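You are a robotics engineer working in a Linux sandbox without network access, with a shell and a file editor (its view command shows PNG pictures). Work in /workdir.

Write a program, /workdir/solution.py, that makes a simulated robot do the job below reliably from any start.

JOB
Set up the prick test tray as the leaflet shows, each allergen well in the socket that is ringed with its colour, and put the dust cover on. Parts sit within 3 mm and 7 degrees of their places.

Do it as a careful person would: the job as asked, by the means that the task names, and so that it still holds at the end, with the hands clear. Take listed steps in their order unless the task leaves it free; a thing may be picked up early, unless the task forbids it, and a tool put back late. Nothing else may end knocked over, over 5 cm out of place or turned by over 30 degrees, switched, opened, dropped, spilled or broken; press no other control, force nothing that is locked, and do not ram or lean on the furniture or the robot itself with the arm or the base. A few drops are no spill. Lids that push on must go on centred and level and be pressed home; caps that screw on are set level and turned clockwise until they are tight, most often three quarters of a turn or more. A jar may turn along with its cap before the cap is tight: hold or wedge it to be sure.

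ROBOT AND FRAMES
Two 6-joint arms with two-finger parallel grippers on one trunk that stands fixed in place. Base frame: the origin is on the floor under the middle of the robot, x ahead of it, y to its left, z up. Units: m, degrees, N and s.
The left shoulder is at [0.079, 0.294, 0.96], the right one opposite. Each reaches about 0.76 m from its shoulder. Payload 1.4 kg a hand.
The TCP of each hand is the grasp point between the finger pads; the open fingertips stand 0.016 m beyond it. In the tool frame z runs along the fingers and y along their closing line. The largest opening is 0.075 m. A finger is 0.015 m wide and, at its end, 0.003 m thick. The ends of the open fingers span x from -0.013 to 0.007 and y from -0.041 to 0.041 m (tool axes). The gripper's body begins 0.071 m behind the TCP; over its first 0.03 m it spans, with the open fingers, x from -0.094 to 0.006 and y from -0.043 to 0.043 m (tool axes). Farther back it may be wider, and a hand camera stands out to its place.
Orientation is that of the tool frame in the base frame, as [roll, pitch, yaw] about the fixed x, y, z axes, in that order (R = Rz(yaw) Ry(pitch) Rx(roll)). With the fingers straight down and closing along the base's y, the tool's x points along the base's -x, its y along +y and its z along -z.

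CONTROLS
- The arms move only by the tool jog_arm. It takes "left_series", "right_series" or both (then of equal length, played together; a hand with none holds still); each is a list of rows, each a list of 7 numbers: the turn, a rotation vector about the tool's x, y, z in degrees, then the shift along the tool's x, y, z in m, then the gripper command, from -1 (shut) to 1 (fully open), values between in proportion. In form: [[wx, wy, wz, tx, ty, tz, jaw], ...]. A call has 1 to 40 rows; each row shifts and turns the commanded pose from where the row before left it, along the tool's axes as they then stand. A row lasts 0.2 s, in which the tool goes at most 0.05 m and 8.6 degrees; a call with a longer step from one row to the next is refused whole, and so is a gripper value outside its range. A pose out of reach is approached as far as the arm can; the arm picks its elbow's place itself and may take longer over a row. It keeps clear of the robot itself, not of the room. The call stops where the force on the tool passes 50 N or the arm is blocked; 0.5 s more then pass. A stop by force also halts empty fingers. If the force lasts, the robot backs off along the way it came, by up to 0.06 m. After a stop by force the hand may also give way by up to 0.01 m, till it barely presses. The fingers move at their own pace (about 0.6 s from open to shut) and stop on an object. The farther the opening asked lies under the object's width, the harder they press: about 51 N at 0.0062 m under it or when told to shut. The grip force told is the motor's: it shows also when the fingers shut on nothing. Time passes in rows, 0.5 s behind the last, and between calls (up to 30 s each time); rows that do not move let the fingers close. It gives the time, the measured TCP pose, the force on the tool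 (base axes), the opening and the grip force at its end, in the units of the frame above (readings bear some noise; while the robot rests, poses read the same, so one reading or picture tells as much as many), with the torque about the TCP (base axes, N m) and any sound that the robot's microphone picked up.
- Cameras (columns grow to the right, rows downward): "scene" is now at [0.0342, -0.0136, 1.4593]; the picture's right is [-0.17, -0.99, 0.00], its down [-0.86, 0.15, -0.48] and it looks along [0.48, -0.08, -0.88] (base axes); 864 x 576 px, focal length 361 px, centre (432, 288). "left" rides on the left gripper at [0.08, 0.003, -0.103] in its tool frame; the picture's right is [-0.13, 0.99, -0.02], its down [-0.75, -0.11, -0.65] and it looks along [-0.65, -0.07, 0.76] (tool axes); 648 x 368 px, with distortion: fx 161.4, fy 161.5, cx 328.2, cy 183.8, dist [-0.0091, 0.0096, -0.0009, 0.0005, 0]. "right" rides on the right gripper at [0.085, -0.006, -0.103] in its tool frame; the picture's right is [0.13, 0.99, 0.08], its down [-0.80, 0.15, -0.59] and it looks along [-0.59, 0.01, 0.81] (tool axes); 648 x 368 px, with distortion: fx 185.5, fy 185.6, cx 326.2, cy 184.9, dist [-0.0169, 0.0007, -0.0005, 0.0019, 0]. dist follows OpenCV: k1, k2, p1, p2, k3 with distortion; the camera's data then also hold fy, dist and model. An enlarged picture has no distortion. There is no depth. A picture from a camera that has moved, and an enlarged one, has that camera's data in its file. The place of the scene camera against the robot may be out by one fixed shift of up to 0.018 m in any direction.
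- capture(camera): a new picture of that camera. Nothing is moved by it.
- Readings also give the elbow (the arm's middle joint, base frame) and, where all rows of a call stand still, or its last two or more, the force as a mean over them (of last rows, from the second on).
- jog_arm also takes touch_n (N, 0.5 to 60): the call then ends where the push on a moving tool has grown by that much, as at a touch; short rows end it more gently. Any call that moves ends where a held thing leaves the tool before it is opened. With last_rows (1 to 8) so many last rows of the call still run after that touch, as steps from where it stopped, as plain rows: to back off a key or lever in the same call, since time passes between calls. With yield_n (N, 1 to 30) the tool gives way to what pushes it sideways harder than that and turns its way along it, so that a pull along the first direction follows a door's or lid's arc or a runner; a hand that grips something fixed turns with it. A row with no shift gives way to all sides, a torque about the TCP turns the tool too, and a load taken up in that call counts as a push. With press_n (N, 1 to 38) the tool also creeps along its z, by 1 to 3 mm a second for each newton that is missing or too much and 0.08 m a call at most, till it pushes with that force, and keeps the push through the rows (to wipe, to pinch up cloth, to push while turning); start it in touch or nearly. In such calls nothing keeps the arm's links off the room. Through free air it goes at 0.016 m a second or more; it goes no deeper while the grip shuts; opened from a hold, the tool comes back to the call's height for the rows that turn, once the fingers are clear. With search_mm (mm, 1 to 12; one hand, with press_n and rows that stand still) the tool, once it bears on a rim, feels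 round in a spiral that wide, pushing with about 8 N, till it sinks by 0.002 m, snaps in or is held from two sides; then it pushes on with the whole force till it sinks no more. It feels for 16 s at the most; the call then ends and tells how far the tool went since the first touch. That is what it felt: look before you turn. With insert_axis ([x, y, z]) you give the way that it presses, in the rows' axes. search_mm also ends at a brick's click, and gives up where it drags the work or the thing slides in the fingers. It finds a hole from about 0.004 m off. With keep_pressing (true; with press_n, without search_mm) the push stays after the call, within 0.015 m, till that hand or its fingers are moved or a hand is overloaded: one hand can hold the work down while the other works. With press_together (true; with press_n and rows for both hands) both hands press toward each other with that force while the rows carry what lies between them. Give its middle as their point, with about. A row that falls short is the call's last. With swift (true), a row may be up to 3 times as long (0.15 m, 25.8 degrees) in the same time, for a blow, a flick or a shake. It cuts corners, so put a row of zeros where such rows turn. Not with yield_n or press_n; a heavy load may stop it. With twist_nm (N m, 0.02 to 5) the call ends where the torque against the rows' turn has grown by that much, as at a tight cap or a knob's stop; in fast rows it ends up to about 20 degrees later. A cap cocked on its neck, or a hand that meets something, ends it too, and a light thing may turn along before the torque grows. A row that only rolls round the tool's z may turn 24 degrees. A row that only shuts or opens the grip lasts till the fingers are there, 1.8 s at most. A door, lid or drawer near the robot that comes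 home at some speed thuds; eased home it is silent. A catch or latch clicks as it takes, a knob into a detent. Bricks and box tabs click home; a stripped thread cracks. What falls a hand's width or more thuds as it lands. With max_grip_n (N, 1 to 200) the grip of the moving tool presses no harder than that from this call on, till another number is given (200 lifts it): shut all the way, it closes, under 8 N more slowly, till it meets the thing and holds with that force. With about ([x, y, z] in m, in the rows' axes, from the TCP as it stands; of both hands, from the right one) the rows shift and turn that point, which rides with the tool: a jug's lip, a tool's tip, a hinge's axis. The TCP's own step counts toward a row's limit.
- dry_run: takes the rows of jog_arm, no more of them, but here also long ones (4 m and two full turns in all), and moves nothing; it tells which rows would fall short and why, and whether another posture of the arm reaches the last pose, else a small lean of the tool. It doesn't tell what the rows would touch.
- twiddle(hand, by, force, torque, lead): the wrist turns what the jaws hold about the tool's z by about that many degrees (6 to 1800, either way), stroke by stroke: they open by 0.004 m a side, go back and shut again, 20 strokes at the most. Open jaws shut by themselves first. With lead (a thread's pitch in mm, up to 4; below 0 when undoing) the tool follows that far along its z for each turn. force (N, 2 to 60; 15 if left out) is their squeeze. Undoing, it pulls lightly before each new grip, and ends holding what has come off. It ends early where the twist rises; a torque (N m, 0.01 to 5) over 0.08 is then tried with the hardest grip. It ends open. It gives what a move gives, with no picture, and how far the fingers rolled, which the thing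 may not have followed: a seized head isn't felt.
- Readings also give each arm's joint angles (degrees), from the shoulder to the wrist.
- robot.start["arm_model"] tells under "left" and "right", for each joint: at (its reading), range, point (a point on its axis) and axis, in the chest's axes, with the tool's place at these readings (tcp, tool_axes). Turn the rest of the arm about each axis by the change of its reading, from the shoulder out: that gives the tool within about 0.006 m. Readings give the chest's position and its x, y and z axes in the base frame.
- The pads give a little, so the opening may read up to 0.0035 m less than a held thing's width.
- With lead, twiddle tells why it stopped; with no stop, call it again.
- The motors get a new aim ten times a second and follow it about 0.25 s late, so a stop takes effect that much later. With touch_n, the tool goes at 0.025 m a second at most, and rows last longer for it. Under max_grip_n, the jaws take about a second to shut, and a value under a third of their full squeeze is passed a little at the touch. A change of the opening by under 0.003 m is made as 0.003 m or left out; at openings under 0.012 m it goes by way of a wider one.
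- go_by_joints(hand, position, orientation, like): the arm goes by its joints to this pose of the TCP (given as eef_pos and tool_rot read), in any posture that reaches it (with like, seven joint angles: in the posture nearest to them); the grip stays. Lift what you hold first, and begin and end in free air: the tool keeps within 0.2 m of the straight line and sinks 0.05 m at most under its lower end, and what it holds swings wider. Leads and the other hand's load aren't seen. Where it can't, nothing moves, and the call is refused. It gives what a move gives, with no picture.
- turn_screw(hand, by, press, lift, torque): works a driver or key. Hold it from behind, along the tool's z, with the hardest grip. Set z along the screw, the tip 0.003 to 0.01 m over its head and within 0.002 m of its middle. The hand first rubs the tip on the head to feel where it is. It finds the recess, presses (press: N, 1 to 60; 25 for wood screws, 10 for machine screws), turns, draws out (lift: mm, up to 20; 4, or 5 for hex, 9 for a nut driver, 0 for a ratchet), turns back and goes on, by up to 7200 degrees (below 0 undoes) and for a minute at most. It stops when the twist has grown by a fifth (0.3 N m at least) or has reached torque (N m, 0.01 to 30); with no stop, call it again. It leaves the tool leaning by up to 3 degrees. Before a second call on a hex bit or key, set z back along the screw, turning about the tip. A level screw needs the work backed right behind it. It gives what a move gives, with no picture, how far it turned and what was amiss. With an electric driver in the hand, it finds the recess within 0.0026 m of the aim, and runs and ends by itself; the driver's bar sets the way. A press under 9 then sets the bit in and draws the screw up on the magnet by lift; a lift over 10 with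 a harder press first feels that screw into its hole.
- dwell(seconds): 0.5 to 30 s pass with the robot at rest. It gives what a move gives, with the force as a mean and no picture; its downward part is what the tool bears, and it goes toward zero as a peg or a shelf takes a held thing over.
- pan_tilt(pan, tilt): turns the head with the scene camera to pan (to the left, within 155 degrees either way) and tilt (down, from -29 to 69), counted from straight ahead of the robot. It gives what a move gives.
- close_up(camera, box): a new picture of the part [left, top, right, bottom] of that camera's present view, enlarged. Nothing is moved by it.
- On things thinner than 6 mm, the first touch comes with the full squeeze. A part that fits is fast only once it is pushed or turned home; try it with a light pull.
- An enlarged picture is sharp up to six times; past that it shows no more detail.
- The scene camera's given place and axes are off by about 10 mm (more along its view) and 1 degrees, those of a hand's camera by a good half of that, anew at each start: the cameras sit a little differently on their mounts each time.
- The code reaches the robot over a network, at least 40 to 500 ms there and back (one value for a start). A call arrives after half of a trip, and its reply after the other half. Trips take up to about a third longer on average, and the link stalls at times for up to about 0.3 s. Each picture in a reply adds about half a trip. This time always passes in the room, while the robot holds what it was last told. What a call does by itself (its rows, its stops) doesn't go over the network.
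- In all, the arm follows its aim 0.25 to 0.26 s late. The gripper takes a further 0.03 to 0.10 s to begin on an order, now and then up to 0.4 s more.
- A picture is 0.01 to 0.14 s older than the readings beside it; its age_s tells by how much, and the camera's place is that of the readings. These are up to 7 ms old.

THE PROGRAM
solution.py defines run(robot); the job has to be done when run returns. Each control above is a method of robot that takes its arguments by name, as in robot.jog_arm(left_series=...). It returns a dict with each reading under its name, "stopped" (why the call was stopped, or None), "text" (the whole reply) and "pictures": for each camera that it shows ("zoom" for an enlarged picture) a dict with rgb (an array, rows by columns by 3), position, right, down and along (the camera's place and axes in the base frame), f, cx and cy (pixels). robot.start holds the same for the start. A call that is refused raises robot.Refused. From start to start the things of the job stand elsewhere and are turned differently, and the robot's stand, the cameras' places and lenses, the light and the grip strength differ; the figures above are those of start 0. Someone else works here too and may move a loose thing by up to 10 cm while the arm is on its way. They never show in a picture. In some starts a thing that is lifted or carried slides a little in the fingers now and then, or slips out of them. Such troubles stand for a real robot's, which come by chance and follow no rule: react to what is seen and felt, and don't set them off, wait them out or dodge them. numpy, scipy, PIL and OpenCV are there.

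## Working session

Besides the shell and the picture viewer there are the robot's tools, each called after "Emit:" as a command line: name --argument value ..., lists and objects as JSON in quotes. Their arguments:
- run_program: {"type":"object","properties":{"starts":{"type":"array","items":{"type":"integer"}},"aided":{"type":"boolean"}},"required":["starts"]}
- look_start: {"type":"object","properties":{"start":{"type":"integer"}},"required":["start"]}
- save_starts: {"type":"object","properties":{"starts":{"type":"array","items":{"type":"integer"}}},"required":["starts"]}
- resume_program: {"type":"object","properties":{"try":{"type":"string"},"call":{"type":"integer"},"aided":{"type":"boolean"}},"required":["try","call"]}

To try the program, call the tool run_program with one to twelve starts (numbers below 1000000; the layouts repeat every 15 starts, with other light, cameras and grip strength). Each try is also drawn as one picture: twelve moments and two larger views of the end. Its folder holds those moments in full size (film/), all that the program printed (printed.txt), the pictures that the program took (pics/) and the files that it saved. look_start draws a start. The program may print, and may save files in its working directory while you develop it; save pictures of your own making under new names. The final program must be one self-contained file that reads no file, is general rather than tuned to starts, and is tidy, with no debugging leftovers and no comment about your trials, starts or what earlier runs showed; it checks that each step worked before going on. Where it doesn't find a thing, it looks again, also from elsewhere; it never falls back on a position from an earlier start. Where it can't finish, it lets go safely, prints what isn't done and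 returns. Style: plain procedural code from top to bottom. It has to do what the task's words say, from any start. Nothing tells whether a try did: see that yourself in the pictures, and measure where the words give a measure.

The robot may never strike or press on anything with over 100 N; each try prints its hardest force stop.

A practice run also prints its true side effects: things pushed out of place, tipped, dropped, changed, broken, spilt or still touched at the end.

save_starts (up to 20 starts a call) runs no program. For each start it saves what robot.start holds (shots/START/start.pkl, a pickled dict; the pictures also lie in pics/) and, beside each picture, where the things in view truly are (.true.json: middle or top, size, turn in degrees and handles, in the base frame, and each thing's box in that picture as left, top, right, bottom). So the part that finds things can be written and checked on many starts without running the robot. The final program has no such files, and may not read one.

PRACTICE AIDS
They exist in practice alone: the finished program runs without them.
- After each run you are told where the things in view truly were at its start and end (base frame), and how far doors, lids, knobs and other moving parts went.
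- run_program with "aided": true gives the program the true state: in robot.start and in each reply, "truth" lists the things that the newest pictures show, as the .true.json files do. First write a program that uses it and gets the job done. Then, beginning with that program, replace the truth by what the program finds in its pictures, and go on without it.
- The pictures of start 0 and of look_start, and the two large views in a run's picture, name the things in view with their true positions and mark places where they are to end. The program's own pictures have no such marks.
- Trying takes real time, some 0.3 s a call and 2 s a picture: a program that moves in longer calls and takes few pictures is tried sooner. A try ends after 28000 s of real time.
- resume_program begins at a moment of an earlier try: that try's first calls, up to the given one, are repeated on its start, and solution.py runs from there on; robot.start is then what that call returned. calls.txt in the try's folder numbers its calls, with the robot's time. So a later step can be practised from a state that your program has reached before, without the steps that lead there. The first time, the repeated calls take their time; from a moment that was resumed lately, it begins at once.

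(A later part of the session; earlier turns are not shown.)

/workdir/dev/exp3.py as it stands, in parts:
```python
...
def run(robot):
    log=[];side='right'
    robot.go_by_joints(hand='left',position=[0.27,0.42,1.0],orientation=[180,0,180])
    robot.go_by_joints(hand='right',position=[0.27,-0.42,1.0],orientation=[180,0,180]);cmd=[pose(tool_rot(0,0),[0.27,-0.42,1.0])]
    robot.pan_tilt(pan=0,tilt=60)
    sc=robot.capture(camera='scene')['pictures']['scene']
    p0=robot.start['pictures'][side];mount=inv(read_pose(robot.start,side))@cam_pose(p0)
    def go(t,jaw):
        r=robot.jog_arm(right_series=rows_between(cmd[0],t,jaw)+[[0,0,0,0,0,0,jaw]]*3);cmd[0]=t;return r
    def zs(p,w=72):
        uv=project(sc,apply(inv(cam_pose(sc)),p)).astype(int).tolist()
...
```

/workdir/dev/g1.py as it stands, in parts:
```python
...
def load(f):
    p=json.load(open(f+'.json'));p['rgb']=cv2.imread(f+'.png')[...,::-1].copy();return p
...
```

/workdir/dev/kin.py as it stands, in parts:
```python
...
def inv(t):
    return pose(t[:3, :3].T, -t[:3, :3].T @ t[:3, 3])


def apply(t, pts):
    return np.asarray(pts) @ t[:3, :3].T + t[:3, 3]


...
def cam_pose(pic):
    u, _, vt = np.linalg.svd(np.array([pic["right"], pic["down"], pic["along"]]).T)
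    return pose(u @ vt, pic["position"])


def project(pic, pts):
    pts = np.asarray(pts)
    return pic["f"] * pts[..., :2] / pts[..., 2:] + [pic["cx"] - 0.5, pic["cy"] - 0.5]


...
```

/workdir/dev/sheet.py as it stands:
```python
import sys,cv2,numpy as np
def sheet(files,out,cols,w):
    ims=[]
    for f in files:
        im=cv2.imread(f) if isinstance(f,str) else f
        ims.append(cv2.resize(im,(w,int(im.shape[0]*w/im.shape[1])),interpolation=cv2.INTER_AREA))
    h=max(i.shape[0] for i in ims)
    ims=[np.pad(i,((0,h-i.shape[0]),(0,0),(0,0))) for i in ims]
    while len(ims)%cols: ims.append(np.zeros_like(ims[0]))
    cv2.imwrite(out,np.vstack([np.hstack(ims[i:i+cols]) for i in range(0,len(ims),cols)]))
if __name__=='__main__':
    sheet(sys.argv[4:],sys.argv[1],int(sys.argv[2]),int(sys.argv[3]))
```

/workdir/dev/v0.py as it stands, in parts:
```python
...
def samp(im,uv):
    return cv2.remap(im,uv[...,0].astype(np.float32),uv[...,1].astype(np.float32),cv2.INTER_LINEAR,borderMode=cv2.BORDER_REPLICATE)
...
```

Emit:
run_program --starts '[0]' --aided true

```text
start 0: the program ran to its end; ended at 50 s after 38 calls; force stops 0; side effects: none; picture: runs/010_start0/film.png
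truly, at the start (base frame, m): allergen well middle [0.539, 0.105, 0.762], turned -69.0 degrees; allergen well middle [0.306, -0.134, 0.754], turned -170.0 degrees; allergen well middle [0.282, 0.036, 0.754], turned -37.0 degrees; allergen well middle [0.432, 0.141, 0.762], turned -104.0 degrees; allergen well middle [0.495, 0.148, 0.762], turned 77.0 degrees; allergen well middle [0.561, 0.271, 0.745], turned -172.0 degrees; allergen well middle [0.364, 0.172, 0.762], turned -63.0 degrees; allergen well middle [0.594, 0.163, 0.762], turned -143.0 degrees; allergen well middle [0.439, 0.195, 0.762], turned 36.0 degrees; allergen well middle [0.491, 0.208, 0.762], turned -84.0 degrees; guide plate middle [0.395, -0.052, 0.768], turned -93.0 degrees; twin applicator middle [0.422, -0.202, 0.771], turned -172.0 degrees; twin applicator middle [0.456, -0.197, 0.771], turned -172.0 degrees; twin applicator middle [0.489, -0.192, 0.771], turned -172.0 degrees; twin applicator middle [0.523, -0.188, 0.771], turned -172.0 degrees; twin applicator middle [0.557, -0.183, 0.771], turned -172.0 degrees
truly, at the end (base frame, m): allergen well middle [0.539, 0.105, 0.762], turned -69.0 degrees; allergen well middle [0.306, -0.134, 0.754], turned -170.0 degrees; allergen well middle [0.282, 0.036, 0.754], turned -37.0 degrees; allergen well middle [0.432, 0.141, 0.762], turned -104.0 degrees; allergen well middle [0.495, 0.148, 0.762], turned 77.0 degrees; allergen well middle [0.561, 0.271, 0.745], turned -172.0 degrees; allergen well middle [0.364, 0.172, 0.762], turned -63.0 degrees; allergen well middle [0.594, 0.163, 0.762], turned -143.0 degrees; allergen well middle [0.439, 0.195, 0.762], turned 36.0 degrees; allergen well middle [0.491, 0.208, 0.762], turned -84.0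 degrees; guide plate middle [0.395, -0.052, 0.768], turned -93.0 degrees; twin applicator middle [0.422, -0.202, 0.771], turned -172.0 degrees; twin applicator middle [0.456, -0.197, 0.771], turned -172.0 degrees; twin applicator middle [0.489, -0.192, 0.771], turned -172.0 degrees; twin applicator middle [0.523, -0.188, 0.771], turned -172.0 degrees; twin applicator middle [0.557, -0.183, 0.771], turned -172.0 degrees
None [30.9, -2.2, 0.0, 130.5, -43.4, 29.0, -32.6] 0.0
None [30.9, -2.1, 0.0, 130.1, -43.3, 28.6, -32.9] 0.038
None [28.3, 3.4, 0.0, 122.7, -42.5, 26.2, 12.9] 0.038
None [26.6, 10.5, 0.0, 119.0, -46.4, 24.5, 58.4] 0.0
None [26.6, 10.6, 0.0, 119.0, -46.6, 24.5, 58.8] 0.075
```

```bash
cd /workdir/dev && python3 - <<'E'
from v0 import *
import pickle
from sheet import sheet
L=pickle.load(open('../runs/010_start0/log.pkl','rb'))['log']
F=[e for e in L if e['tag']=='f']
def ortho(e,ax,k,zr,xr,off=0):
    X=inv(cam_pose(e['pic']))@e['T']
    A,Z=np.meshgrid(np.arange(xr[0],xr[1],1/k),np.arange(zr[0],zr[1],1/k))
    P=np.zeros(A.shape+(3,));P[...,ax]=A;P[...,2]=Z;P[...,1-ax]=off
    im=samp(e['pic']['rgb'],project(e['pic'],apply(X,P/1000)))[...,::-1].copy();im=(255*(im/255)**.6).astype(np.uint8)
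    st=10 if k>3 else 20
    for a in range(xr[0],xr[1],st):
        for z in range(zr[0],zr[1],st): cv2.circle(im,(int((a-xr[0])*k),int((z-zr[0])*k)),2 if a==0 or z==0 else 1,(0,0,255),-1)
    return im
cv2.imwrite('/tmp/a.png',np.hstack([ortho(F[1],1,5,(-110,30),(-60,60)),ortho(F[3],0,5,(-110,30),(-110,20)),ortho(F[5],0,2,(-300,50),(-120,120))]))
sheet([e['pic']['rgb'][::-1,::-1,::-1] for e in L if e['tag'] in 'hw'],'/tmp/b.png',3,600)
E
```

```text
(no output)
```

View /tmp/a.png

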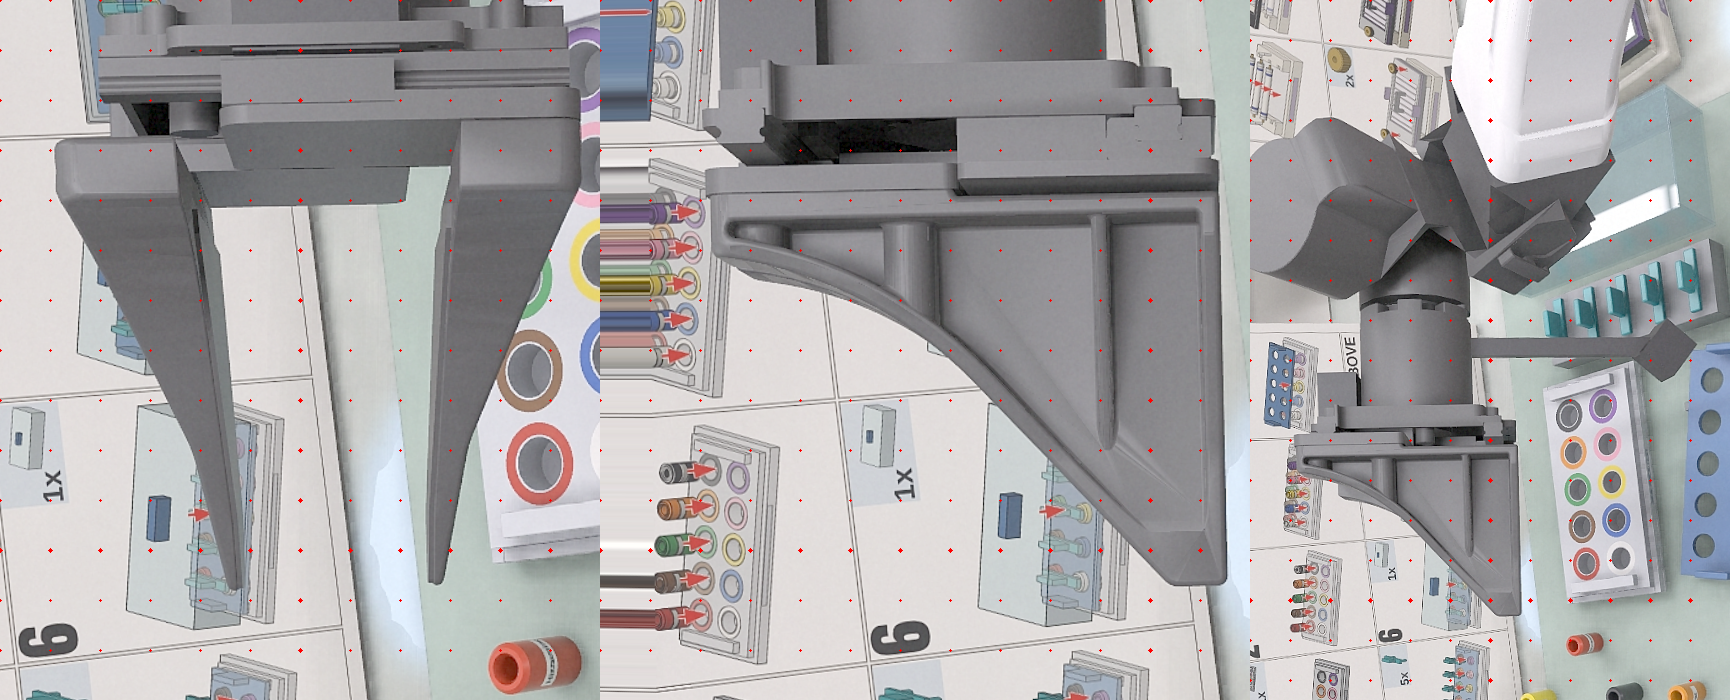

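View /tmp/b.png

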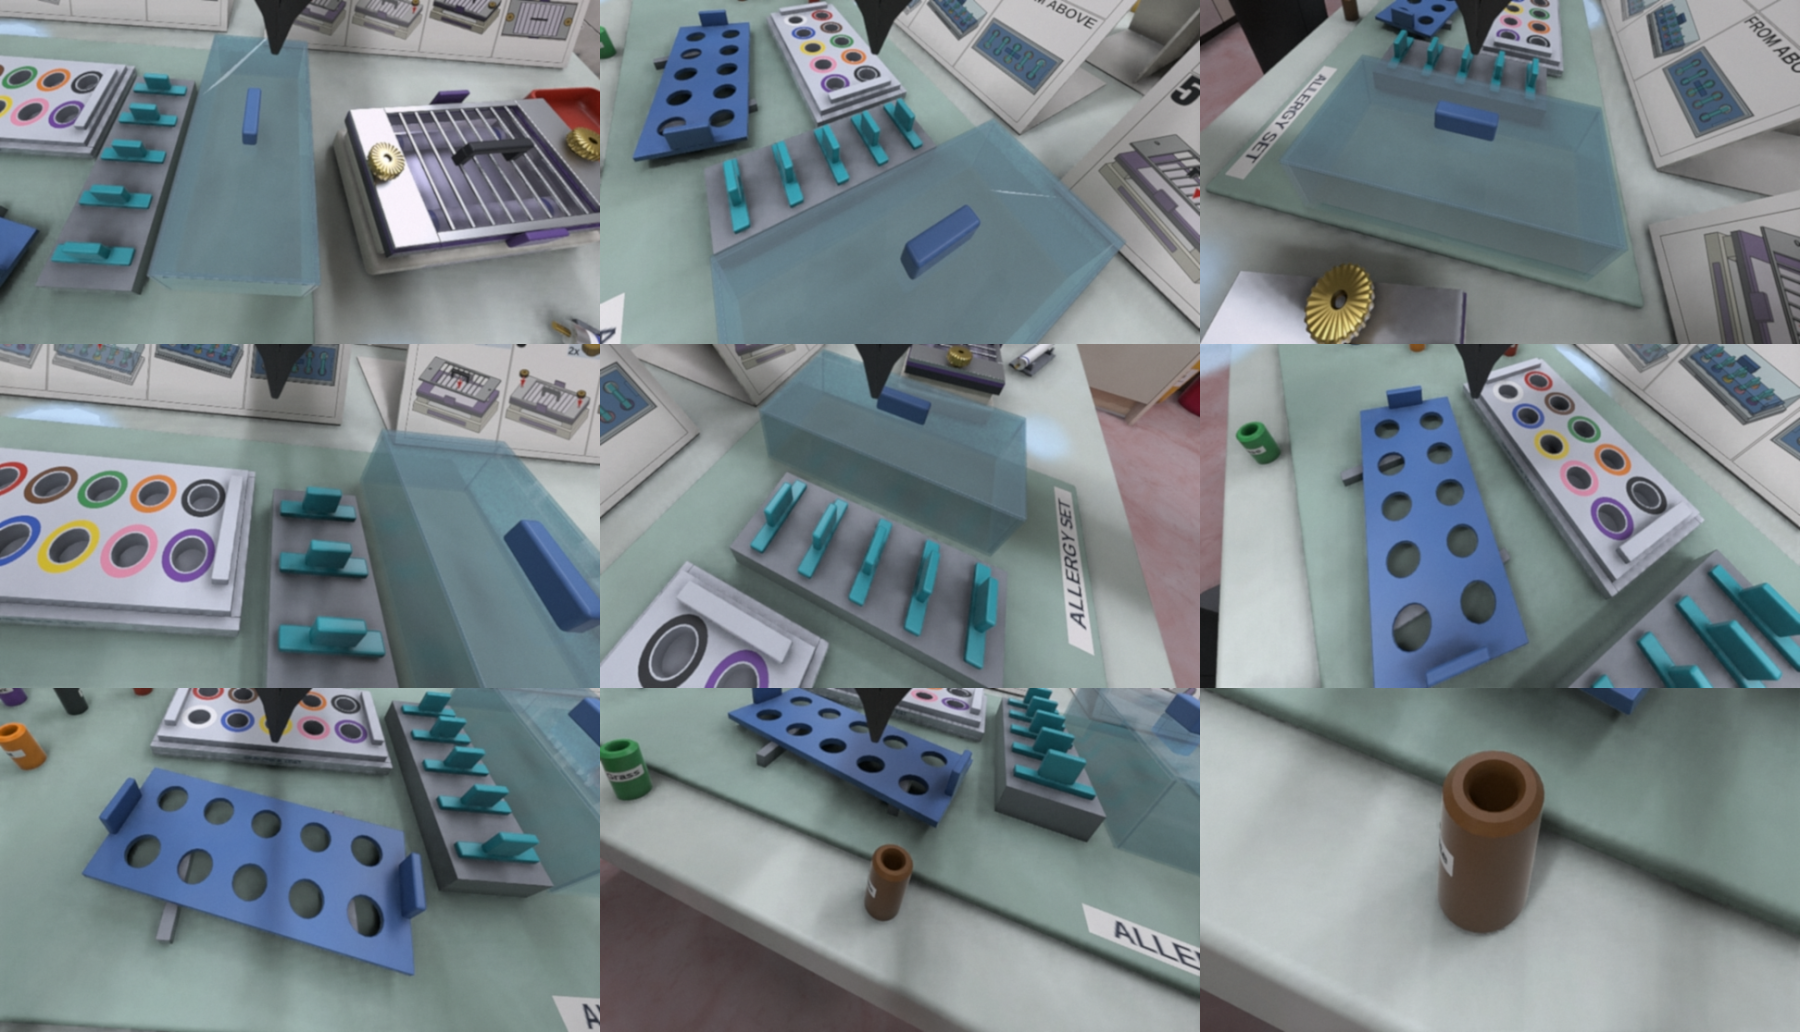

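```bash
cd /workdir
mkdir -p src && cat > src/10_base.py <<'E'
"""Sets up the prick test tray: wells by colour, guide plate, twin applicators, dust cover.

Poses are 4 x 4 matrices in the base frame, in metres. The shapes of the kit are given in millimetres at
its nominal size; its true scale, all places and the errors of arms and cameras are measured in each run.
"""
import itertools

import cv2
import numpy as np
from scipy.optimize import least_squares, linear_sum_assignment
from scipy.spatial import ConvexHull
from scipy.spatial.transform import Rotation

MM = 0.001
UP = np.array([0.0, 0.0, 1.0])


# ---------------------------------------------------------------- poses

def pose(rot=np.eye(3), pos=(0, 0, 0)):
    out = np.eye(4)
    out[:3, :3] = rot
    out[:3, 3] = pos
    return out


def shift(x, y, z):
    return pose(pos=(x, y, z))


def turn(vec):
    return cv2.Rodrigues(np.array(vec, float))[0]


def turn_vec(rot):
    return Rotation.from_matrix(rot[..., :3, :3]).as_rotvec()


def spin(degrees, axis=UP):
    return pose(turn(np.radians(degrees) * np.array(axis)))


def inv(t):
    return pose(t[:3, :3].T, -t[:3, :3].T @ t[:3, 3])


def apply(t, pts):
    return np.asarray(pts) @ t[:3, :3].T + t[:3, 3]


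def unit(v):
    return v / (np.linalg.norm(v, axis=-1, keepdims=True) + 1e-12)


def nudged(t, step):
    """The pose turned about its own origin by step[:3] and shifted by step[3:], in base axes."""
    return pose(turn(step[:3]) @ t[:3, :3], t[:3, 3] + step[3:])


def offset(a, b):
    """The step that nudges pose a to pose b."""
    return np.r_[turn_vec(b[:3, :3] @ a[:3, :3].T), b[:3, 3] - a[:3, 3]]


def heading(v):
    return np.degrees(np.arctan2(v[1], v[0]))


def wrapped(degrees):
    return (degrees + 180) % 360 - 180


def tilt_of(t):
    return np.degrees(np.arccos(np.clip(t[2, 2], -1, 1)))
E
cat > src/20_shapes.py <<'E'


# ---------------------------------------------------------------- shapes

WELL_COLOURS = dict(red=(175, 50, 48), brown=(125, 80, 55), green=(60, 140, 78), orange=(225, 130, 55),
                    black=(55, 55, 55), white=(218, 218, 218), blue=(55, 90, 185), yellow=(230, 205, 60),
                    pink=(228, 145, 175), purple=(125, 70, 160))
GREY, BLUE, TEAL = (128, 128, 128), (85, 120, 175), (60, 150, 155)
SOCKETS = [(x, y) for x in (20, -20) for y in (72, 36, 0, -36, -72)]
RING_R, SOCKET_R, PLATE_HOLE_R = 15.8, 10.6, 11.6
WELL_PROFILE = [(5.0, 15.0), (5.7, 19.0), (8.2, 19.0), (10.0, 15.5), (10.0, -17.0), (8.5, -19.0), (0.0, -19.0)]
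# Blocks of each part: middle x and y, half sizes in x and y, bottom, top, colour.
BLOCKS = dict(
    tray=[(0, 0, 47.3, 101.4, -8, 0, GREY), (0, 0, 53.3, 108, -20, -8, GREY),
          (0, 94.2, 36, 4.2, 0, 7.5, GREY), (0, -94.2, 36, 4.2, 0, 7.5, GREY)],
    plate=[(0, 0, 42, 99, -6, 0, BLUE), (0, 96, 17, 3, 0, 22, BLUE), (0, -96, 17, 3, 0, 22, BLUE)],
    applicator=[(0, 0, 27, 5, 0, 5, TEAL), (0, 0, 12, 3, 5, 23, TEAL),
                (20, 0, 2, 2, -26, 0, TEAL), (-20, 0, 2, 2, -26, 0, TEAL)],
    cover=[(0, 0, 52, 106, 0, 62, GREY), (0, 0, 5, 20, 62, 78, BLUE)],
    rack=[(0, 0, 90, 32, -30, 0, GREY)],
    mat=[(0, 0, 165, 320, -8, 0, GREY)])


def chroma(rgb):
    """Colour without brightness, as two opponent log ratios."""
    v = np.log(np.asarray(rgb, np.float32) + 8)
    return np.stack([v[..., 0] - v[..., 1], (v[..., 0] + v[..., 1]) / 2 - v[..., 2]], -1)


def hue_of(rgb):
    """Direction of the chroma, fading to zero for grey."""
    c = chroma(rgb)
    return c / np.sqrt((c * c).sum(-1, keepdims=True) + 0.06)


def planes_of(corners):
    """A convex solid as rows (normal, offset); points inside it lie below all of them."""
    planes = ConvexHull(corners).equations
    return planes[np.unique(planes.round(5), axis=0, return_index=True)[1]]


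def placed(planes, t):
    return planes @ inv(t)


def block_corners(x, y, half_x, half_y, low, high):
    return np.array(list(itertools.product((x - half_x, x + half_x), (y - half_y, y + half_y), (low, high))), float)


def spokes(count):
    a = (np.arange(count) + 0.5) * 2 * np.pi / count
    return np.c_[np.cos(a), np.sin(a), np.zeros(count)]


def edge_rows(points, tangent, face_a, face_b, colour):
    """Edge samples, one a row: point, tangent, the normals of the two faces that meet there, hue."""
    return np.hstack([points] + [np.broadcast_to(v, (len(points), np.shape(v)[-1]))
                                 for v in (tangent, face_a, face_b, hue_of(colour))])


def block_edges(block, spacing):
    corners = block_corners(*block[:6])
    middle, half, axes = corners.mean(0), np.ptp(corners, axis=0) / 2, np.eye(3)
    rows = []
    for k, sign_a, sign_b in itertools.product(range(3), (-1, 1), (-1, 1)):
        count = int(min(2 * half[k] / spacing, 6 + half[k] / spacing))
        along = ((np.arange(count) + 0.5) * 2 / max(count, 1) - 1) * (half[k] - 1)
        a, b = sign_a * axes[k - 1], sign_b * axes[k - 2]
        rows.append(edge_rows(middle + (a + b) * half + along[:, None] * axes[k], axes[k], a, b, block[6]))
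    return rows


def circle_edges(centre, radius, face_a, face_b, colour, count):
    """A level circle; the faces' normals are given as (outward, up)."""
    out = spokes(count)
    return edge_rows(out * radius + centre, np.cross(UP, out),
                     unit(out * face_a[0] + UP * face_a[1]), unit(out * face_b[0] + UP * face_b[1]), colour)


def make_part(kind, scale, place, colour=None):
    """A thing of the kit with its edges and its solids in its own frame."""
    if kind == "well":
        faces = [(a[1] - b[1], b[0] - a[0]) for a, b in zip(WELL_PROFILE, WELL_PROFILE[1:])]
        rows = [circle_edges((0, 0, z), r, a, b, WELL_COLOURS.get(colour, GREY), 32)
                for (r, z), a, b in zip(WELL_PROFILE[1:], faces, faces[1:])]
        corners = [np.vstack([spokes(12) * r + UP * z for r, z in WELL_PROFILE[2:-1]])]
    else:
        spacing = dict(tray=8, plate=5, applicator=2, cover=3, rack=6, mat=14)[kind]
        rows = [row for block in BLOCKS[kind] for row in block_edges(block, spacing)]
        corners = [block_corners(*block[:6]) for block in BLOCKS[kind]]
    if kind == "tray":
        rows += [circle_edges((x, y, 0), RING_R, (0.1, 1), (0.1, 1), WELL_COLOURS.get(name, GREY), 24)
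                 for (x, y), name in zip(SOCKETS, colour or [None] * 10) if name != "white"]
    if kind == "plate":
        rows += [circle_edges((x, y, 0), PLATE_HOLE_R, (-0.1, 1), (-0.1, 1), BLUE, 20) for x, y in SOCKETS]
    edges = np.vstack(rows)
    edges[:, :3] *= scale * MM
    corners = [c * scale * MM for c in corners]
    return dict(kind=kind, colour=colour, pose=place, mm=scale * MM, edges=edges, corners=np.vstack(corners),
                solids=[planes_of(c) for c in corners])


def solids_of(parts, opaque=False):
    """The parts' solids in the base frame; with opaque, without the clear shell of the cover."""
    return [placed(planes, part["pose"]) for part in parts
            for planes in part["solids"][int(opaque and part["kind"] == "cover"):]]


def hidden(eye, pts, solids, margin):
    """Which points have one of the solids, grown by the margin, between them and the eye."""
    out = np.zeros(len(pts), bool)
    for planes in solids:
        at_eye = planes[:, :3] @ eye + planes[:, 3] - margin
        rate = (pts - eye) @ planes[:, :3].T + 1e-12
        cross = -at_eye / rate
        enter = np.where(rate < 0, cross, 0).max(1)
        leave = np.where(rate > 0, cross, 1).min(1)
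        out |= (enter < np.minimum(leave, 1)) & (leave > 0)
    return out


def visible_edges(part, place, eye, blockers):
    """Points, tangents, outward directions and hues of the part's edges that the eye can see."""
    edges, mm = part["edges"], part["mm"]
    local = apply(inv(place), eye)
    view = unit(local - edges[:, :3])
    facing = np.sort([(edges[:, k:k + 3] * view).sum(1) for k in (6, 9)], axis=0)
    edges = edges[(facing[1] > 0.1) & ((facing[0] < 0.02) | (facing[0] > 0.25))]
    edges = edges[~hidden(local, edges[:, :3], part["solids"], -0.3 * MM)]
    if part["kind"] == "well" and np.hypot(*local[:2]) > 15 * mm:
        towards, spread = np.arctan2(local[1], local[0]), np.arccos(10 * mm / np.hypot(*local[:2]))
        heights = np.linspace(-15, 14, 14)[:, None] * UP
        for out in [np.array([np.cos(a), np.sin(a), 0]) for a in (towards - spread, towards + spread)]:
            colour = WELL_COLOURS.get(part["colour"], GREY)
            edges = np.vstack([edges, edge_rows((out * 10 + heights) * mm, UP, out, out, colour)])
    outward = edges[:, 6:9] + edges[:, 9:12]
    flat = (edges[:, 6:9] == edges[:, 9:12]).all(1)
    outward[flat, 2] = 0
    pts, rot = apply(place, edges[:, :3]), place[:3, :3]
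    seen = ~hidden(eye, pts + unit(eye - pts) * 4 * MM, blockers, 1.0 * MM)
    return pts[seen], edges[seen, 3:6] @ rot.T, outward[seen] @ rot.T, edges[seen, 12:]
E
cat > src/30_vision.py <<'E'


# ---------------------------------------------------------------- fitting shapes to pictures

def camera_pose(pic):
    u, _, vt = np.linalg.svd(np.array([pic["right"], pic["down"], pic["along"]]).T)
    return pose(u @ vt, pic["position"])


def make_view(pic, eye, balance=1.0):
    """A white-balanced picture together with the pose from which it is believed to be taken."""
    rgb = cv2.GaussianBlur(pic["rgb"].astype(np.float32), (0, 0), 0.8) * np.float32(balance)
    return dict(rgb=rgb, eye=eye, f=pic["f"], centre=np.array([pic["cx"], pic["cy"]]) - 0.5)


def project(view, pts):
    local = apply(inv(view["eye"]), pts)
    return view["f"] * local[..., :2] / np.maximum(local[..., 2:], 0.01) + view["centre"]


def rays(view, uv):
    flat = (np.asarray(uv) - view["centre"]) / view["f"]
    return np.concatenate([flat, np.ones_like(flat[..., :1])], -1) @ view["eye"][:3, :3].T


def on_level(view, uv, height):
    way = rays(view, uv)
    return view["eye"][:3, 3] + way * (height - view["eye"][2, 3]) / way[..., 2:]


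def pixel_size(view, point):
    return max(apply(inv(view["eye"]), point)[2], 0.03) / view["f"]


def sample(image, uv):
    uv = np.asarray(uv, np.float32)
    grid = uv if uv.ndim == 3 else uv[:, None]
    out = cv2.remap(image, grid[..., 0], grid[..., 1], cv2.INTER_LINEAR, borderMode=cv2.BORDER_REPLICATE)
    return out if uv.ndim == 3 else out[:, 0]


def inside(view, uv, border=3):
    return ((uv > border) & (uv < np.array(view["rgb"].shape[1::-1]) - 1 - border)).all(-1)


def outline(view, part, place, blockers):
    """The part's visible edge samples: points, pixels, outward normals in the picture, hues."""
    pts, tangents, outward, hues = visible_edges(part, place, view["eye"][:3, 3], blockers)
    uv = project(view, pts)
    normals = unit(project(view, pts + 1e-5 * tangents) - uv)[:, ::-1] * [-1, 1]
    normals[((project(view, pts + 1e-5 * outward) - uv) * normals).sum(1) < 0] *= -1
    keep = inside(view, uv)
    return pts[keep], uv[keep], normals[keep], hues[keep]


def find_edges(view, uv, normals, hues, reach):
    """For each sample, the distance in pixels to the likeliest edge along its normal, and its strength."""
    step = max(0.5, reach / 16)
    steps = np.arange(-reach - step, reach + 1.5 * step, step)
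    line = uv[:, None] + steps[:, None] * normals[:, None]
    across, along = normals[:, None], normals[:, None, ::-1] * [-1, 1]
    inner, outer = (sum(sample(view["rgb"], line + side * across + k * along) for k in (-1.5, 0, 1.5)) / 3
                    for side in (-0.8, 0.8))
    level = (inner + outer).mean(1, keepdims=True) / 2 + 25
    strength = np.linalg.norm((outer - inner) / level, axis=2)
    slant = np.linalg.norm((sample(view["rgb"], line + 1.6 * along) - sample(view["rgb"], line - 1.6 * along))
                           / level, axis=2) / 2
    coloured = np.linalg.norm(hues, axis=1, keepdims=True) > 0.3
    match = (hue_of(sample(view["rgb"], line - 2.5 * across)) * unit(hues)[:, None]).sum(2)
    worth = np.maximum(strength - slant, 0) * np.where(coloured, np.clip(1.6 * match, 0.15, 1), 1)
    peak = (strength[:, 1:-1] >= strength[:, :-2]) & (strength[:, 1:-1] > strength[:, 2:])
    worth = worth[:, 1:-1] * peak
    best = np.argmax(np.sqrt(worth) * np.exp(-0.7 * (steps[1:-1] / reach) ** 2), 1)
    row = np.arange(len(uv))
    a, b, c = (strength[row, best + k] for k in range(3))
    return steps[best + 1] + step * np.clip((a - c) / (2 * (a - 2 * b + c) - 1e-9), -1, 1), worth[row, best]


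def edge_planes(view, part, place, blockers, reach):
    """Each edge sample should lie in the plane through the eye and the edge found for it.

    Rows: point, plane normal, plane offset, tolerance, weight."""
    pts, uv, normals, hues = outline(view, part, place, blockers)
    if len(pts) == 0:
        return np.zeros((0, 9))
    size = pixel_size(view, pts.mean(0))
    found, worth = find_edges(view, uv, normals, hues, max(reach / size, 2.0))
    uv = uv + found[:, None] * normals
    planes = unit(np.cross(rays(view, uv), rays(view, uv + normals[:, ::-1] * [-1, 1])))
    tolerance = np.full(len(pts), np.hypot(0.45 * size, 0.15 * MM))
    return np.c_[pts, planes, planes @ view["eye"][:3, 3], tolerance, np.clip((worth - 0.008) / 0.03, 0, 1)]


def refine(views, part, place, blockers, slack, axes=np.eye(3), prior=None, reach=2.5 * MM):
    """Pulls the pose onto the edges in the views. Gives the pose and the share of its edges that are met.

    slack: how far the pose may be from the prior, in degrees about and millimetres along the given axes."""
    prior = place if prior is None else prior
    stiff = np.kron(np.eye(2), axes.T) / np.r_[np.radians(slack[:3]), np.array(slack[3:]) * MM][:, None]
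    stiff = 6 * stiff.T @ stiff
    for share in (1, 0.8, 0.5, 0.4, 0.4):
        rows = np.vstack([edge_planes(view, part, place, blockers, max(reach * share, MM)) for view in views])
        if len(rows) < 12:
            return place, 0.0
        local, planes, (height, tolerance, weight) = apply(inv(place), rows[:, :3]), rows[:, 3:6], rows[:, 6:].T
        for width in (4, 3, 2, 1.5, 1.5):
            pts = apply(place, local)
            miss = ((pts * planes).sum(1) - height) / tolerance
            slope = np.c_[np.cross(pts - place[:3, 3], planes), planes] / tolerance[:, None]
            trust = weight / (1 + (miss / max(1.5, width * share * 1.5)) ** 2) ** 2
            place = nudged(place, np.linalg.solve((slope.T * trust) @ slope + stiff,
                                                  -(slope.T * trust) @ miss + stiff @ offset(place, prior)))
    return place, float((weight * np.exp(-(miss / 2.5) ** 2)).sum() / (len(rows) + 8))


def features(rgb):
    """Edge direction (as a doubled angle, so without sign) and hue at each pixel."""
    level = np.log(rgb + 25)
    gx, gy = (cv2.Sobel(level, cv2.CV_32F, *order) / 8 for order in ((1, 0), (0, 1)))
    doubled = np.stack([(gx * gx - gy * gy).sum(2), 2 * (gx * gy).sum(2)], -1)
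    doubled /= (gx * gx + gy * gy).sum(2)[..., None] + 0.0008
    return np.dstack([cv2.GaussianBlur(doubled, (0, 0), 0.8), hue_of(rgb)]).astype(np.float32)


def stencil(uv, normals, hues):
    """The features that edge samples expect, as a small picture, with the pixel of its top left corner."""
    corner = np.floor(uv.min(0)).astype(int) - 3
    out = np.zeros((*(np.ceil(uv.max(0)).astype(int) + 4 - corner)[::-1], 4), np.float32)
    x, y = np.round(uv - corner).astype(int).T
    np.add.at(out[..., :2], (y, x), np.c_[normals[:, 0] ** 2 - normals[:, 1] ** 2, 2 * normals.prod(1)])
    x, y = np.round(uv - 1.5 * normals - corner).astype(int).T
    np.add.at(out[..., 2:], (y, x), 0.6 * hues)
    return out / (len(uv) + 20), corner


def slide(view, part, guesses, blockers, reach, grain=1.0 * MM):
    """Slides the outline of each guessed pose over the picture. Gives the best place of each, best first."""
    size = pixel_size(view, guesses[0][:3, 3])
    zoom = min(1.0, size / grain)
    field = features(cv2.resize(view["rgb"], None, fx=zoom, fy=zoom, interpolation=cv2.INTER_AREA))
    span = int(reach / size * zoom) + 1
    field = np.pad(field, ((span + 6, span + 6), (span + 6, span + 6), (0, 0)))
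    found = []
    for guess in guesses:
        pts, uv, normals, hues = outline(view, part, guess, blockers)
        if len(pts) < 12:
            continue
        shape, (x, y) = stencil((uv + 0.5) * zoom - 0.5 + 6, normals, hues)
        window = field[y:y + shape.shape[0] + 2 * span, x:x + shape.shape[1] + 2 * span]
        _, score, _, best = cv2.minMaxLoc(cv2.matchTemplate(window, shape, cv2.TM_CCORR))
        step = view["eye"][:3, :2] @ (np.array(best) - span) / zoom * pixel_size(view, pts.mean(0))
        found.append((score, shift(*step) @ guess))
    return [place for _, place in sorted(found, key=lambda item: -item[0])]


def locate(views, part, guesses, blockers, reach, slack, axes=np.eye(3), tries=3, grain=1.0 * MM):
    """The best fit near any of the guessed poses, and its share of edges met."""
    starts = slide(views[0], part, guesses, blockers, reach, grain)[:tries]
    fits = [refine(views, part, start, blockers, slack, axes, reach=2.5 * grain) for start in starts]
    return max(fits, key=lambda fit: fit[1], default=(guesses[0], 0.0))
E
cat > dev/lib.py <<'E'
import glob,json,pickle,sys,time
exec(compile(''.join(open(f).read() for f in sorted(glob.glob('/workdir/src/*.py'))),'/tmp/all.py','exec'))
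open('/tmp/all.py','w').write(''.join(open(f).read() for f in sorted(glob.glob('/workdir/src/*.py'))))
sys.path.insert(0,'/workdir/dev')
from sheet import sheet
np.set_printoptions(precision=2,suppress=True,linewidth=200)
def loadpic(f):
    p=json.load(open(f+'.json'));p['rgb']=cv2.imread(f+'.png')[...,::-1].copy();return p
def overlay(view,parts,z=1,blockers=None,flip=False):
    im=cv2.resize(np.clip(view['rgb'][...,::-1],0,255).astype(np.uint8),None,fx=z,fy=z,interpolation=cv2.INTER_CUBIC)
    for p in parts:
        b=solids_of([o for o in parts if o is not p],True) if blockers is None else blockers
        for u in outline(view,p,p['pose'],b)[1]:
            cv2.circle(im,tuple(np.round(((u+.5)*z-.5)*16).astype(int)),14,(255,0,255),-1,cv2.LINE_AA,4)
    return im[::-1,::-1].copy() if flip else im
E
cat > dev/g2.py <<'E'
from lib import *
D=pickle.load(open('/tmp/a1.pkl','rb'));st=D['start']
L3=pickle.load(open('../runs/010_start0/log.pkl','rb'))['log']
S=.944
tray=make_part('tray',1,np.eye(4),list(WELL_COLOURS))
views=[]
for e in D['log']:
    if e['tag'] in('scene','big') and e['good']>170:
        X=e['X'].copy();X[:3,3]*=36/34;views.append(make_view(e['pic'],inv(X)));views[-1]['id']=0 if e['tag']=='scene' else len(views);views[-1]['e']=e
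eye0=views[0]['eye']
for e in L3:
    if e['tag']=='s': views.append(make_view(e['pic'],eye0));views[-1]['id']=0
for k in(6,7,8,9): views.append(make_view(loadpic(f'../survey/0/00{k}_zoom'),eye0));views[-1]['id']=0
TW=shift(.5226,-.0375,.7625)@spin(8.3)
def tot(T):
    T=inv(TW)@T;T[:3,3]/=S;return T
ref=[v for v in views if v.get('e',{}).get('side')=='right'][-1]
fix=inv(tot(camera_pose(ref['e']['pic'])))@ref['eye']
parts=[tray]
sv=[v for v in views if v['id']==0]
def add(kind,T,view,colour=None,reach=.02):
    p=make_part(kind,1,tot(T),colour)
    z=p['pose'][2,3]
    s=slide(view,p,[p['pose']@spin(a) for a in(0,-2,2,-4,4,-6,6)],[],reach)[0]
    s[:3,3]=on_level(view,project(view,s[:3,3]),z)
    p['pose'],sc=refine([view],p,s,[],[.01,.01,5,10,10,.1],reach=.004)
    print(kind,round(sc,2),p['pose'][:3,3]*1000,round(heading(p['pose'][:,0]),1),(p['pose']-tot(T))[:3,3]*1000);parts.append(p)
add('plate',shift(.395,-.052,.761)@spin(-3),sv[2])
for x,y in((.422,-.202),(.456,-.197),(.489,-.192),(.523,-.188),(.557,-.183)): add('applicator',shift(x,y,.772)@spin(98),sv[3],reach=.012)
add('rack',shift(.489,-.192,.772)@spin(8),sv[3])
add('cover',shift(.52,-.295,.744)@spin(96),sv[4],reach=.04)
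add('well',shift(.539,.105,.762),sv[5],'red');add('well',shift(.306,-.134,.754),sv[8],'brown')
add('mat',shift(.465,-.07,.744)@spin(8.3),make_view(loadpic('../survey/0/005_zoom'),eye0),reach=.04)
for e in L3:
    if e['tag']=='h':
        v=make_view(e['pic'],tot(camera_pose(e['pic']))@fix);v['id']=len(views)
        allp=dict(kind='all',mm=MM,colour=None,solids=solids_of(parts[:8]),edges=np.vstack([np.c_[apply(p['pose'],p['edges'][:,:3]),(p['edges'][:,3:12].reshape(-1,3,3)@p['pose'][:3,:3].T).reshape(-1,9),p['edges'][:,12:]] for p in parts[:8]]))
        T,sc=locate([v],allp,[shift(0,0,z) for z in(0,-.004,.004,-.008,.008)],[],.015,[1,1,1,10,10,10],grain=1.5*MM);v['eye']=inv(T)@v['eye'];print(round(sc,2),T[:3,3]*1000)
        views.append(v)
pickle.dump((views,parts),open('/tmp/g2.pkl','wb'))
sheet([overlay(v,parts,flip=v['id']>0) for v in(sv[4],views[-7],make_view(loadpic('../survey/0/005_zoom'),eye0)|dict(id=0),views[-4])],'/tmp/a.png',2,800)
E
cd dev && time python3 g2.py
```

```text
plate 0.51 [-139.29    6.07   -1.59] -10.9 [-3.32  1.76 -0.01]
applicator 0.42 [-134.47 -153.65   10.06] 90.2 [-3.86  3.4   0.  ]
applicator 0.41 [ -98.8  -153.51   10.06] 90.2 [-4.6  3.5  0. ]
applicator 0.39 [ -63.17 -153.53   10.06] 90.2 [-4.32  3.29  0.  ]
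applicator 0.37 [ -27.52 -152.19   10.06] 90.1 [-4.93  5.63  0.  ]
applicator 0.36 [   8.   -153.37   10.06] 90.4 [-5.81  4.41 -0.  ]
rack 0.38 [ -62.78 -152.97   10.06] 0.0 [-3.93  3.85 -0.  ]
cover 0.48 [ -39.97 -256.78  -19.58] 89.7 [ 2.13 12.74  0.01]
well 0.8 [ 33.15 148.57  -0.53] -4.3 [-5.83  1.71  0.  ]
well 0.78 [-244.19  -66.35   -9.  ] -10.3 [-2.39  1.69  0.  ]
mat 0.54 [-63.27 -35.73 -19.6 ] -0.0 [  2.08 -10.48  -0.  ]
0.61 [-8.06 -2.81 -1.03]
0.54 [-2.96 -3.52 -6.35]
0.53 [ -4.41 -12.56  -8.88]
0.62 [-1.7   1.57 -1.02]
0.59 [6.5  0.33 2.43]
0.6 [-2.19 -0.65 -1.01]
0.54 [ 0.62  2.94 -1.56]
0.54 [ 0.41  3.22 -5.33]
real	0m3.988s
user	0m3.279s
sys	0m0.880s
```

View /tmp/a.png

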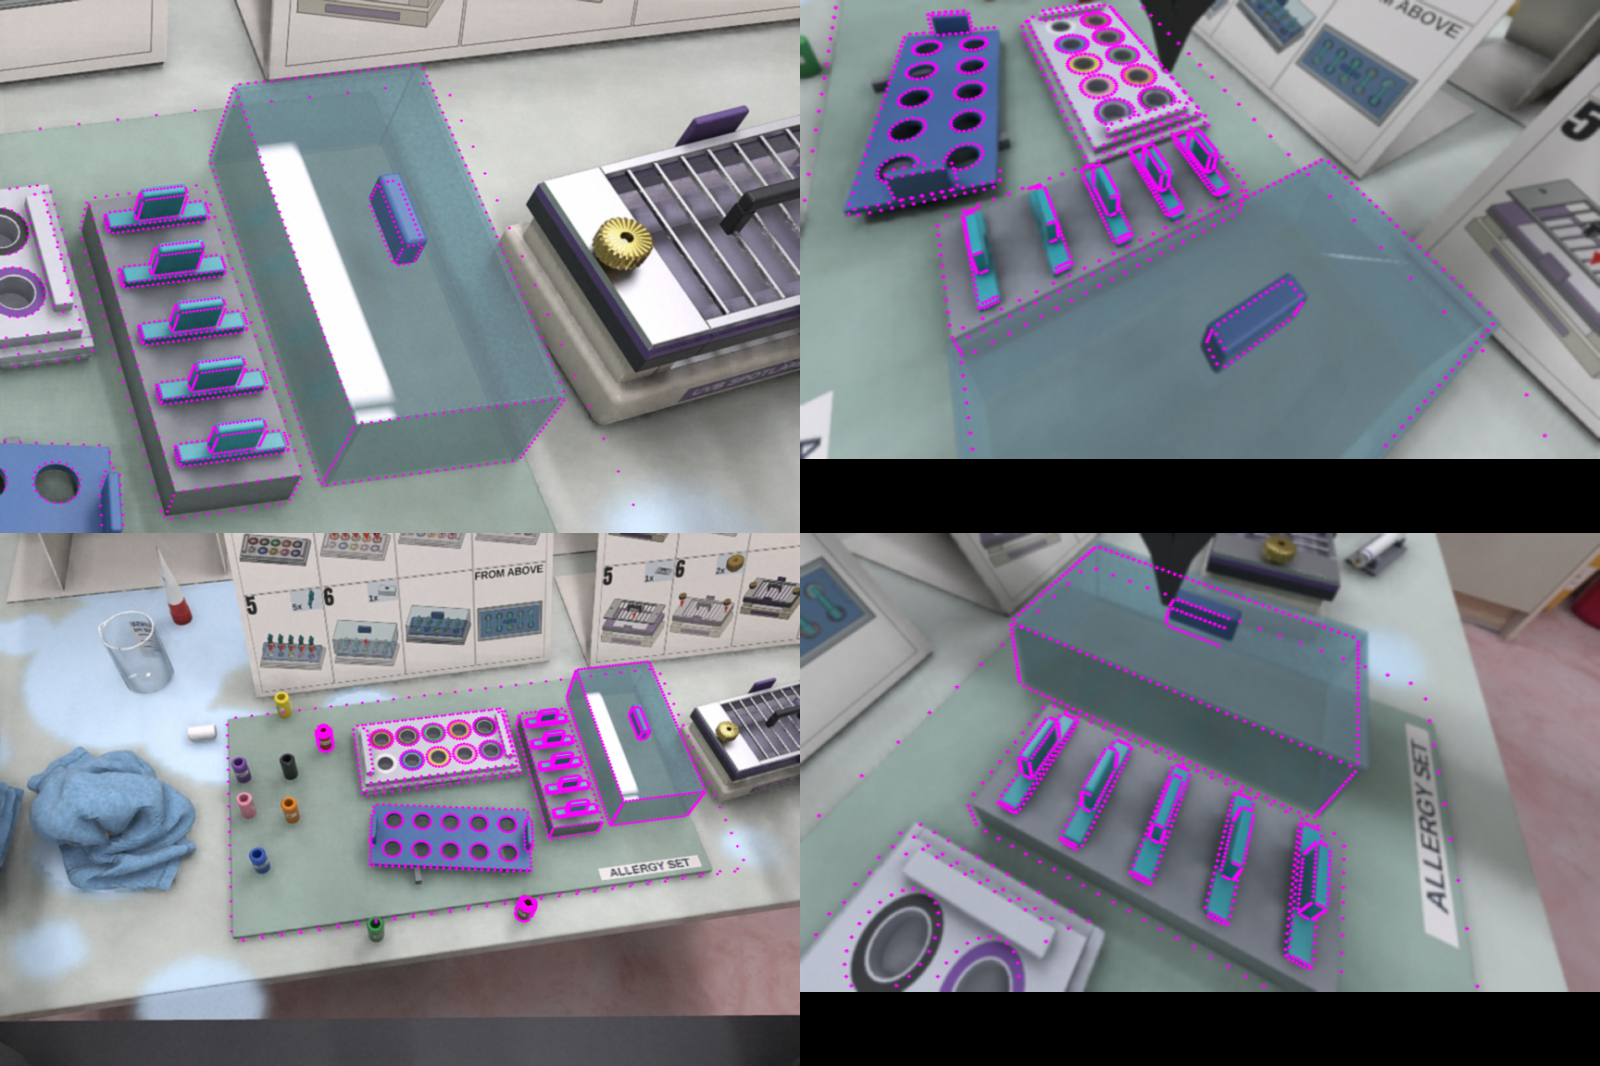

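```bash
cd /workdir/dev && cat > g3.py <<'E'
import lib
from lib import *
from scipy.spatial import cKDTree
views,parts=pickle.load(open('/tmp/g2.pkl','rb'))
G=dict(bx=47.3,by=101.4,lz=-8,lx=53.3,ly=108,tz=-20,ry=94.2,rx=36,rw=4.2,rz=7.5,ring=15.8,px=42,py=99,pt=6,ty=96,tx=17,tw=3,th=22,hole=11.6,
 ax=27,ay=5,az=5,hx=12,hy=3,hz=23,cx=52,cy=106,cz=62,kx=5,ky=21,kz=78,Rx=87,Ry=32,Rz=-30,mx=161,my=300,w0=5.7,w1=8.2,wr=10,wz=15.5,wb=-17,w2=8.5,wh=19)
G={k:v+.013 for k,v in G.items()};G0=dict(G);K=list(G)
parts[-1]['pose']=shift(-2*MM,.02,0)@parts[-1]['pose']
def build(g):
    globals().update(g);B=lib.BLOCKS
    B['tray']=[(0,0,bx,by,lz,0,GREY),(0,0,lx,ly,tz,lz,GREY),(0,ry,rx,rw,0,rz,GREY),(0,-ry,rx,rw,0,rz,GREY)]
    B['plate']=[(0,0,px,py,-pt,0,BLUE),(0,ty,tx,tw,0,th,BLUE),(0,-ty,tx,tw,0,th,BLUE)]
    B['applicator']=[(0,0,ax,ay,0,az,TEAL),(0,0,hx,hy,az,hz,TEAL)]
    B['cover']=[(0,0,cx,cy,0,cz,GREY),(0,0,kx,ky,cz,kz,BLUE)];B['rack']=[(0,0,Rx,Ry,Rz,0,GREY)];B['mat']=[(0,0,mx,my,-8,0,GREY)]
    lib.RING_R=ring;lib.PLATE_HOLE_R=hole;lib.WELL_PROFILE[:]=[(w0-.7,15),(w0,wh),(w1,wh),(wr,wz),(wr,wb),(w2,-wh),(0,-wh)]
    return [make_part(p['kind'],1,p['pose'],p['colour']) for p in parts]
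base=build(G);dE=[np.zeros((len(p['edges']),3,len(K))) for p in base]
for j,k in enumerate(K):
    for i,p in enumerate(build(G|{k:G[k]+1e-4})): dE[i][:,:,j]=(p['edges'][:,:3]-base[i]['edges'][:,:3])/1e-4
ids=sorted({v['id'] for v in views});nk=len(K);N=nk+6*len(parts)+6*len(ids)
for it,reach in enumerate([5]*5+[3]*6+[2]*5+[1]*5):
    cur=build(G);dg=np.array([G[k]-G0[k] for k in K])
    for i,p in enumerate(cur): p['edges']=base[i]['edges'].copy();p['edges'][:,:3]+=dE[i]@dg
    H=np.zeros((N,N));b=np.zeros(N);sc={}
    for v in views:
        for i,p in enumerate(cur):
            rows=edge_planes(v,p,p['pose'],solids_of([o for o in cur[:-1] if o is not p]),reach*MM)
            if len(rows)<5: continue
            pts,pl,(h,tol,w)=rows[:,:3],rows[:,3:6],rows[:,6:].T
            d,idx=cKDTree(p['edges'][:,:3]).query(apply(inv(p['pose']),pts))
            D=dE[i][idx]*(d<1e-6)[:,None,None];loc=apply(inv(p['pose']),pts)
            if p['kind']=='well':
                s=d>1e-6;D[s,:2,K.index('wr')]=unit(loc[s,:2])*MM;loc[s,:2]*=G['wr']/10;pts=apply(p['pose'],loc)
            m=((pts*pl).sum(1)-h)/tol;J=np.zeros((len(m),N))
            J[:,:nk]=np.einsum('ni,nik->nk',pl@p['pose'][:3,:3],D)
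            J[:,nk+6*i:nk+6*i+6]=np.c_[np.cross(pts-p['pose'][:3,3],pl),pl]
            o=nk+6*len(parts)+6*ids.index(v['id']);J[:,o:o+6]=-np.c_[np.cross(pts-v['eye'][:3,3],pl),pl]
            J/=tol[:,None];t=w/(1+(m/(1.5*reach))**2)**2;H+=(J.T*t)@J;b-=(J.T*t)@m
            sc.setdefault(p['kind'],[]).append(w*np.exp(-(m/2.5)**2));sc.setdefault(v['id'],[]).append(w*np.exp(-(m/2.5)**2))
    pr=np.r_[[1.]*nk,[1e14]*6,np.tile([1e10,1e10,1e3,1e4,1e4,1e4],len(parts)-1),[1e3]*6*len(ids)]
    H+=np.diag(pr)
    mz=nk+6*(len(parts)-1)+5
    for i,key,sg,ex in((8,None,0,0),(7,'Rz',1,0),(9,'wh',-1,0)):
        a=np.zeros(N);a[nk+6*i+5]=1;a[mz]=-1;e=parts[i]['pose'][2,3]-parts[-1]['pose'][2,3]
        if key: a[K.index(key)]=sg*MM;e+=sg*G[key]*MM
        H+=np.outer(a,a)*1e9;b-=a*e*1e9
    x=np.linalg.solve(H,b)
    for j,k in enumerate(K): G[k]+=x[j]
    for i,p in enumerate(parts): p['pose']=nudged(p['pose'],x[nk+6*i:nk+6*i+6])
    for v in views: o=nk+6*len(parts)+6*ids.index(v['id']);v['eye']=nudged(v['eye'],x[o:o+6])
print({k:round(float(v),1) for k,v in G.items()});print({k:round(float(np.concatenate(v).mean()),2) for k,v in sc.items()})
for p in parts: print(p['kind'],p['pose'][:3,3]*1000,round(heading(p['pose'][:,0]),1))
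cur=build(G);pickle.dump((views,cur),open('/tmp/g3.pkl','wb'))
E
time python3 g3.py
```

```text
Traceback (most recent call last):
  File "/workdir/dev/g3.py", line 19, in <module>
    for i,p in enumerate(build(G|{k:G[k]+1e-4})): dE[i][:,:,j]=(p['edges'][:,:3]-base[i]['edges'][:,:3])/1e-4
                                                                ~~~~~~~~~~~~~~~~^~~~~~~~~~~~~~~~~~~~~~~
ValueError: operands could not be broadcast together with shapes (196,3) (200,3) 

real	0m0.778s
user	0m0.781s
sys	0m0.160s
```

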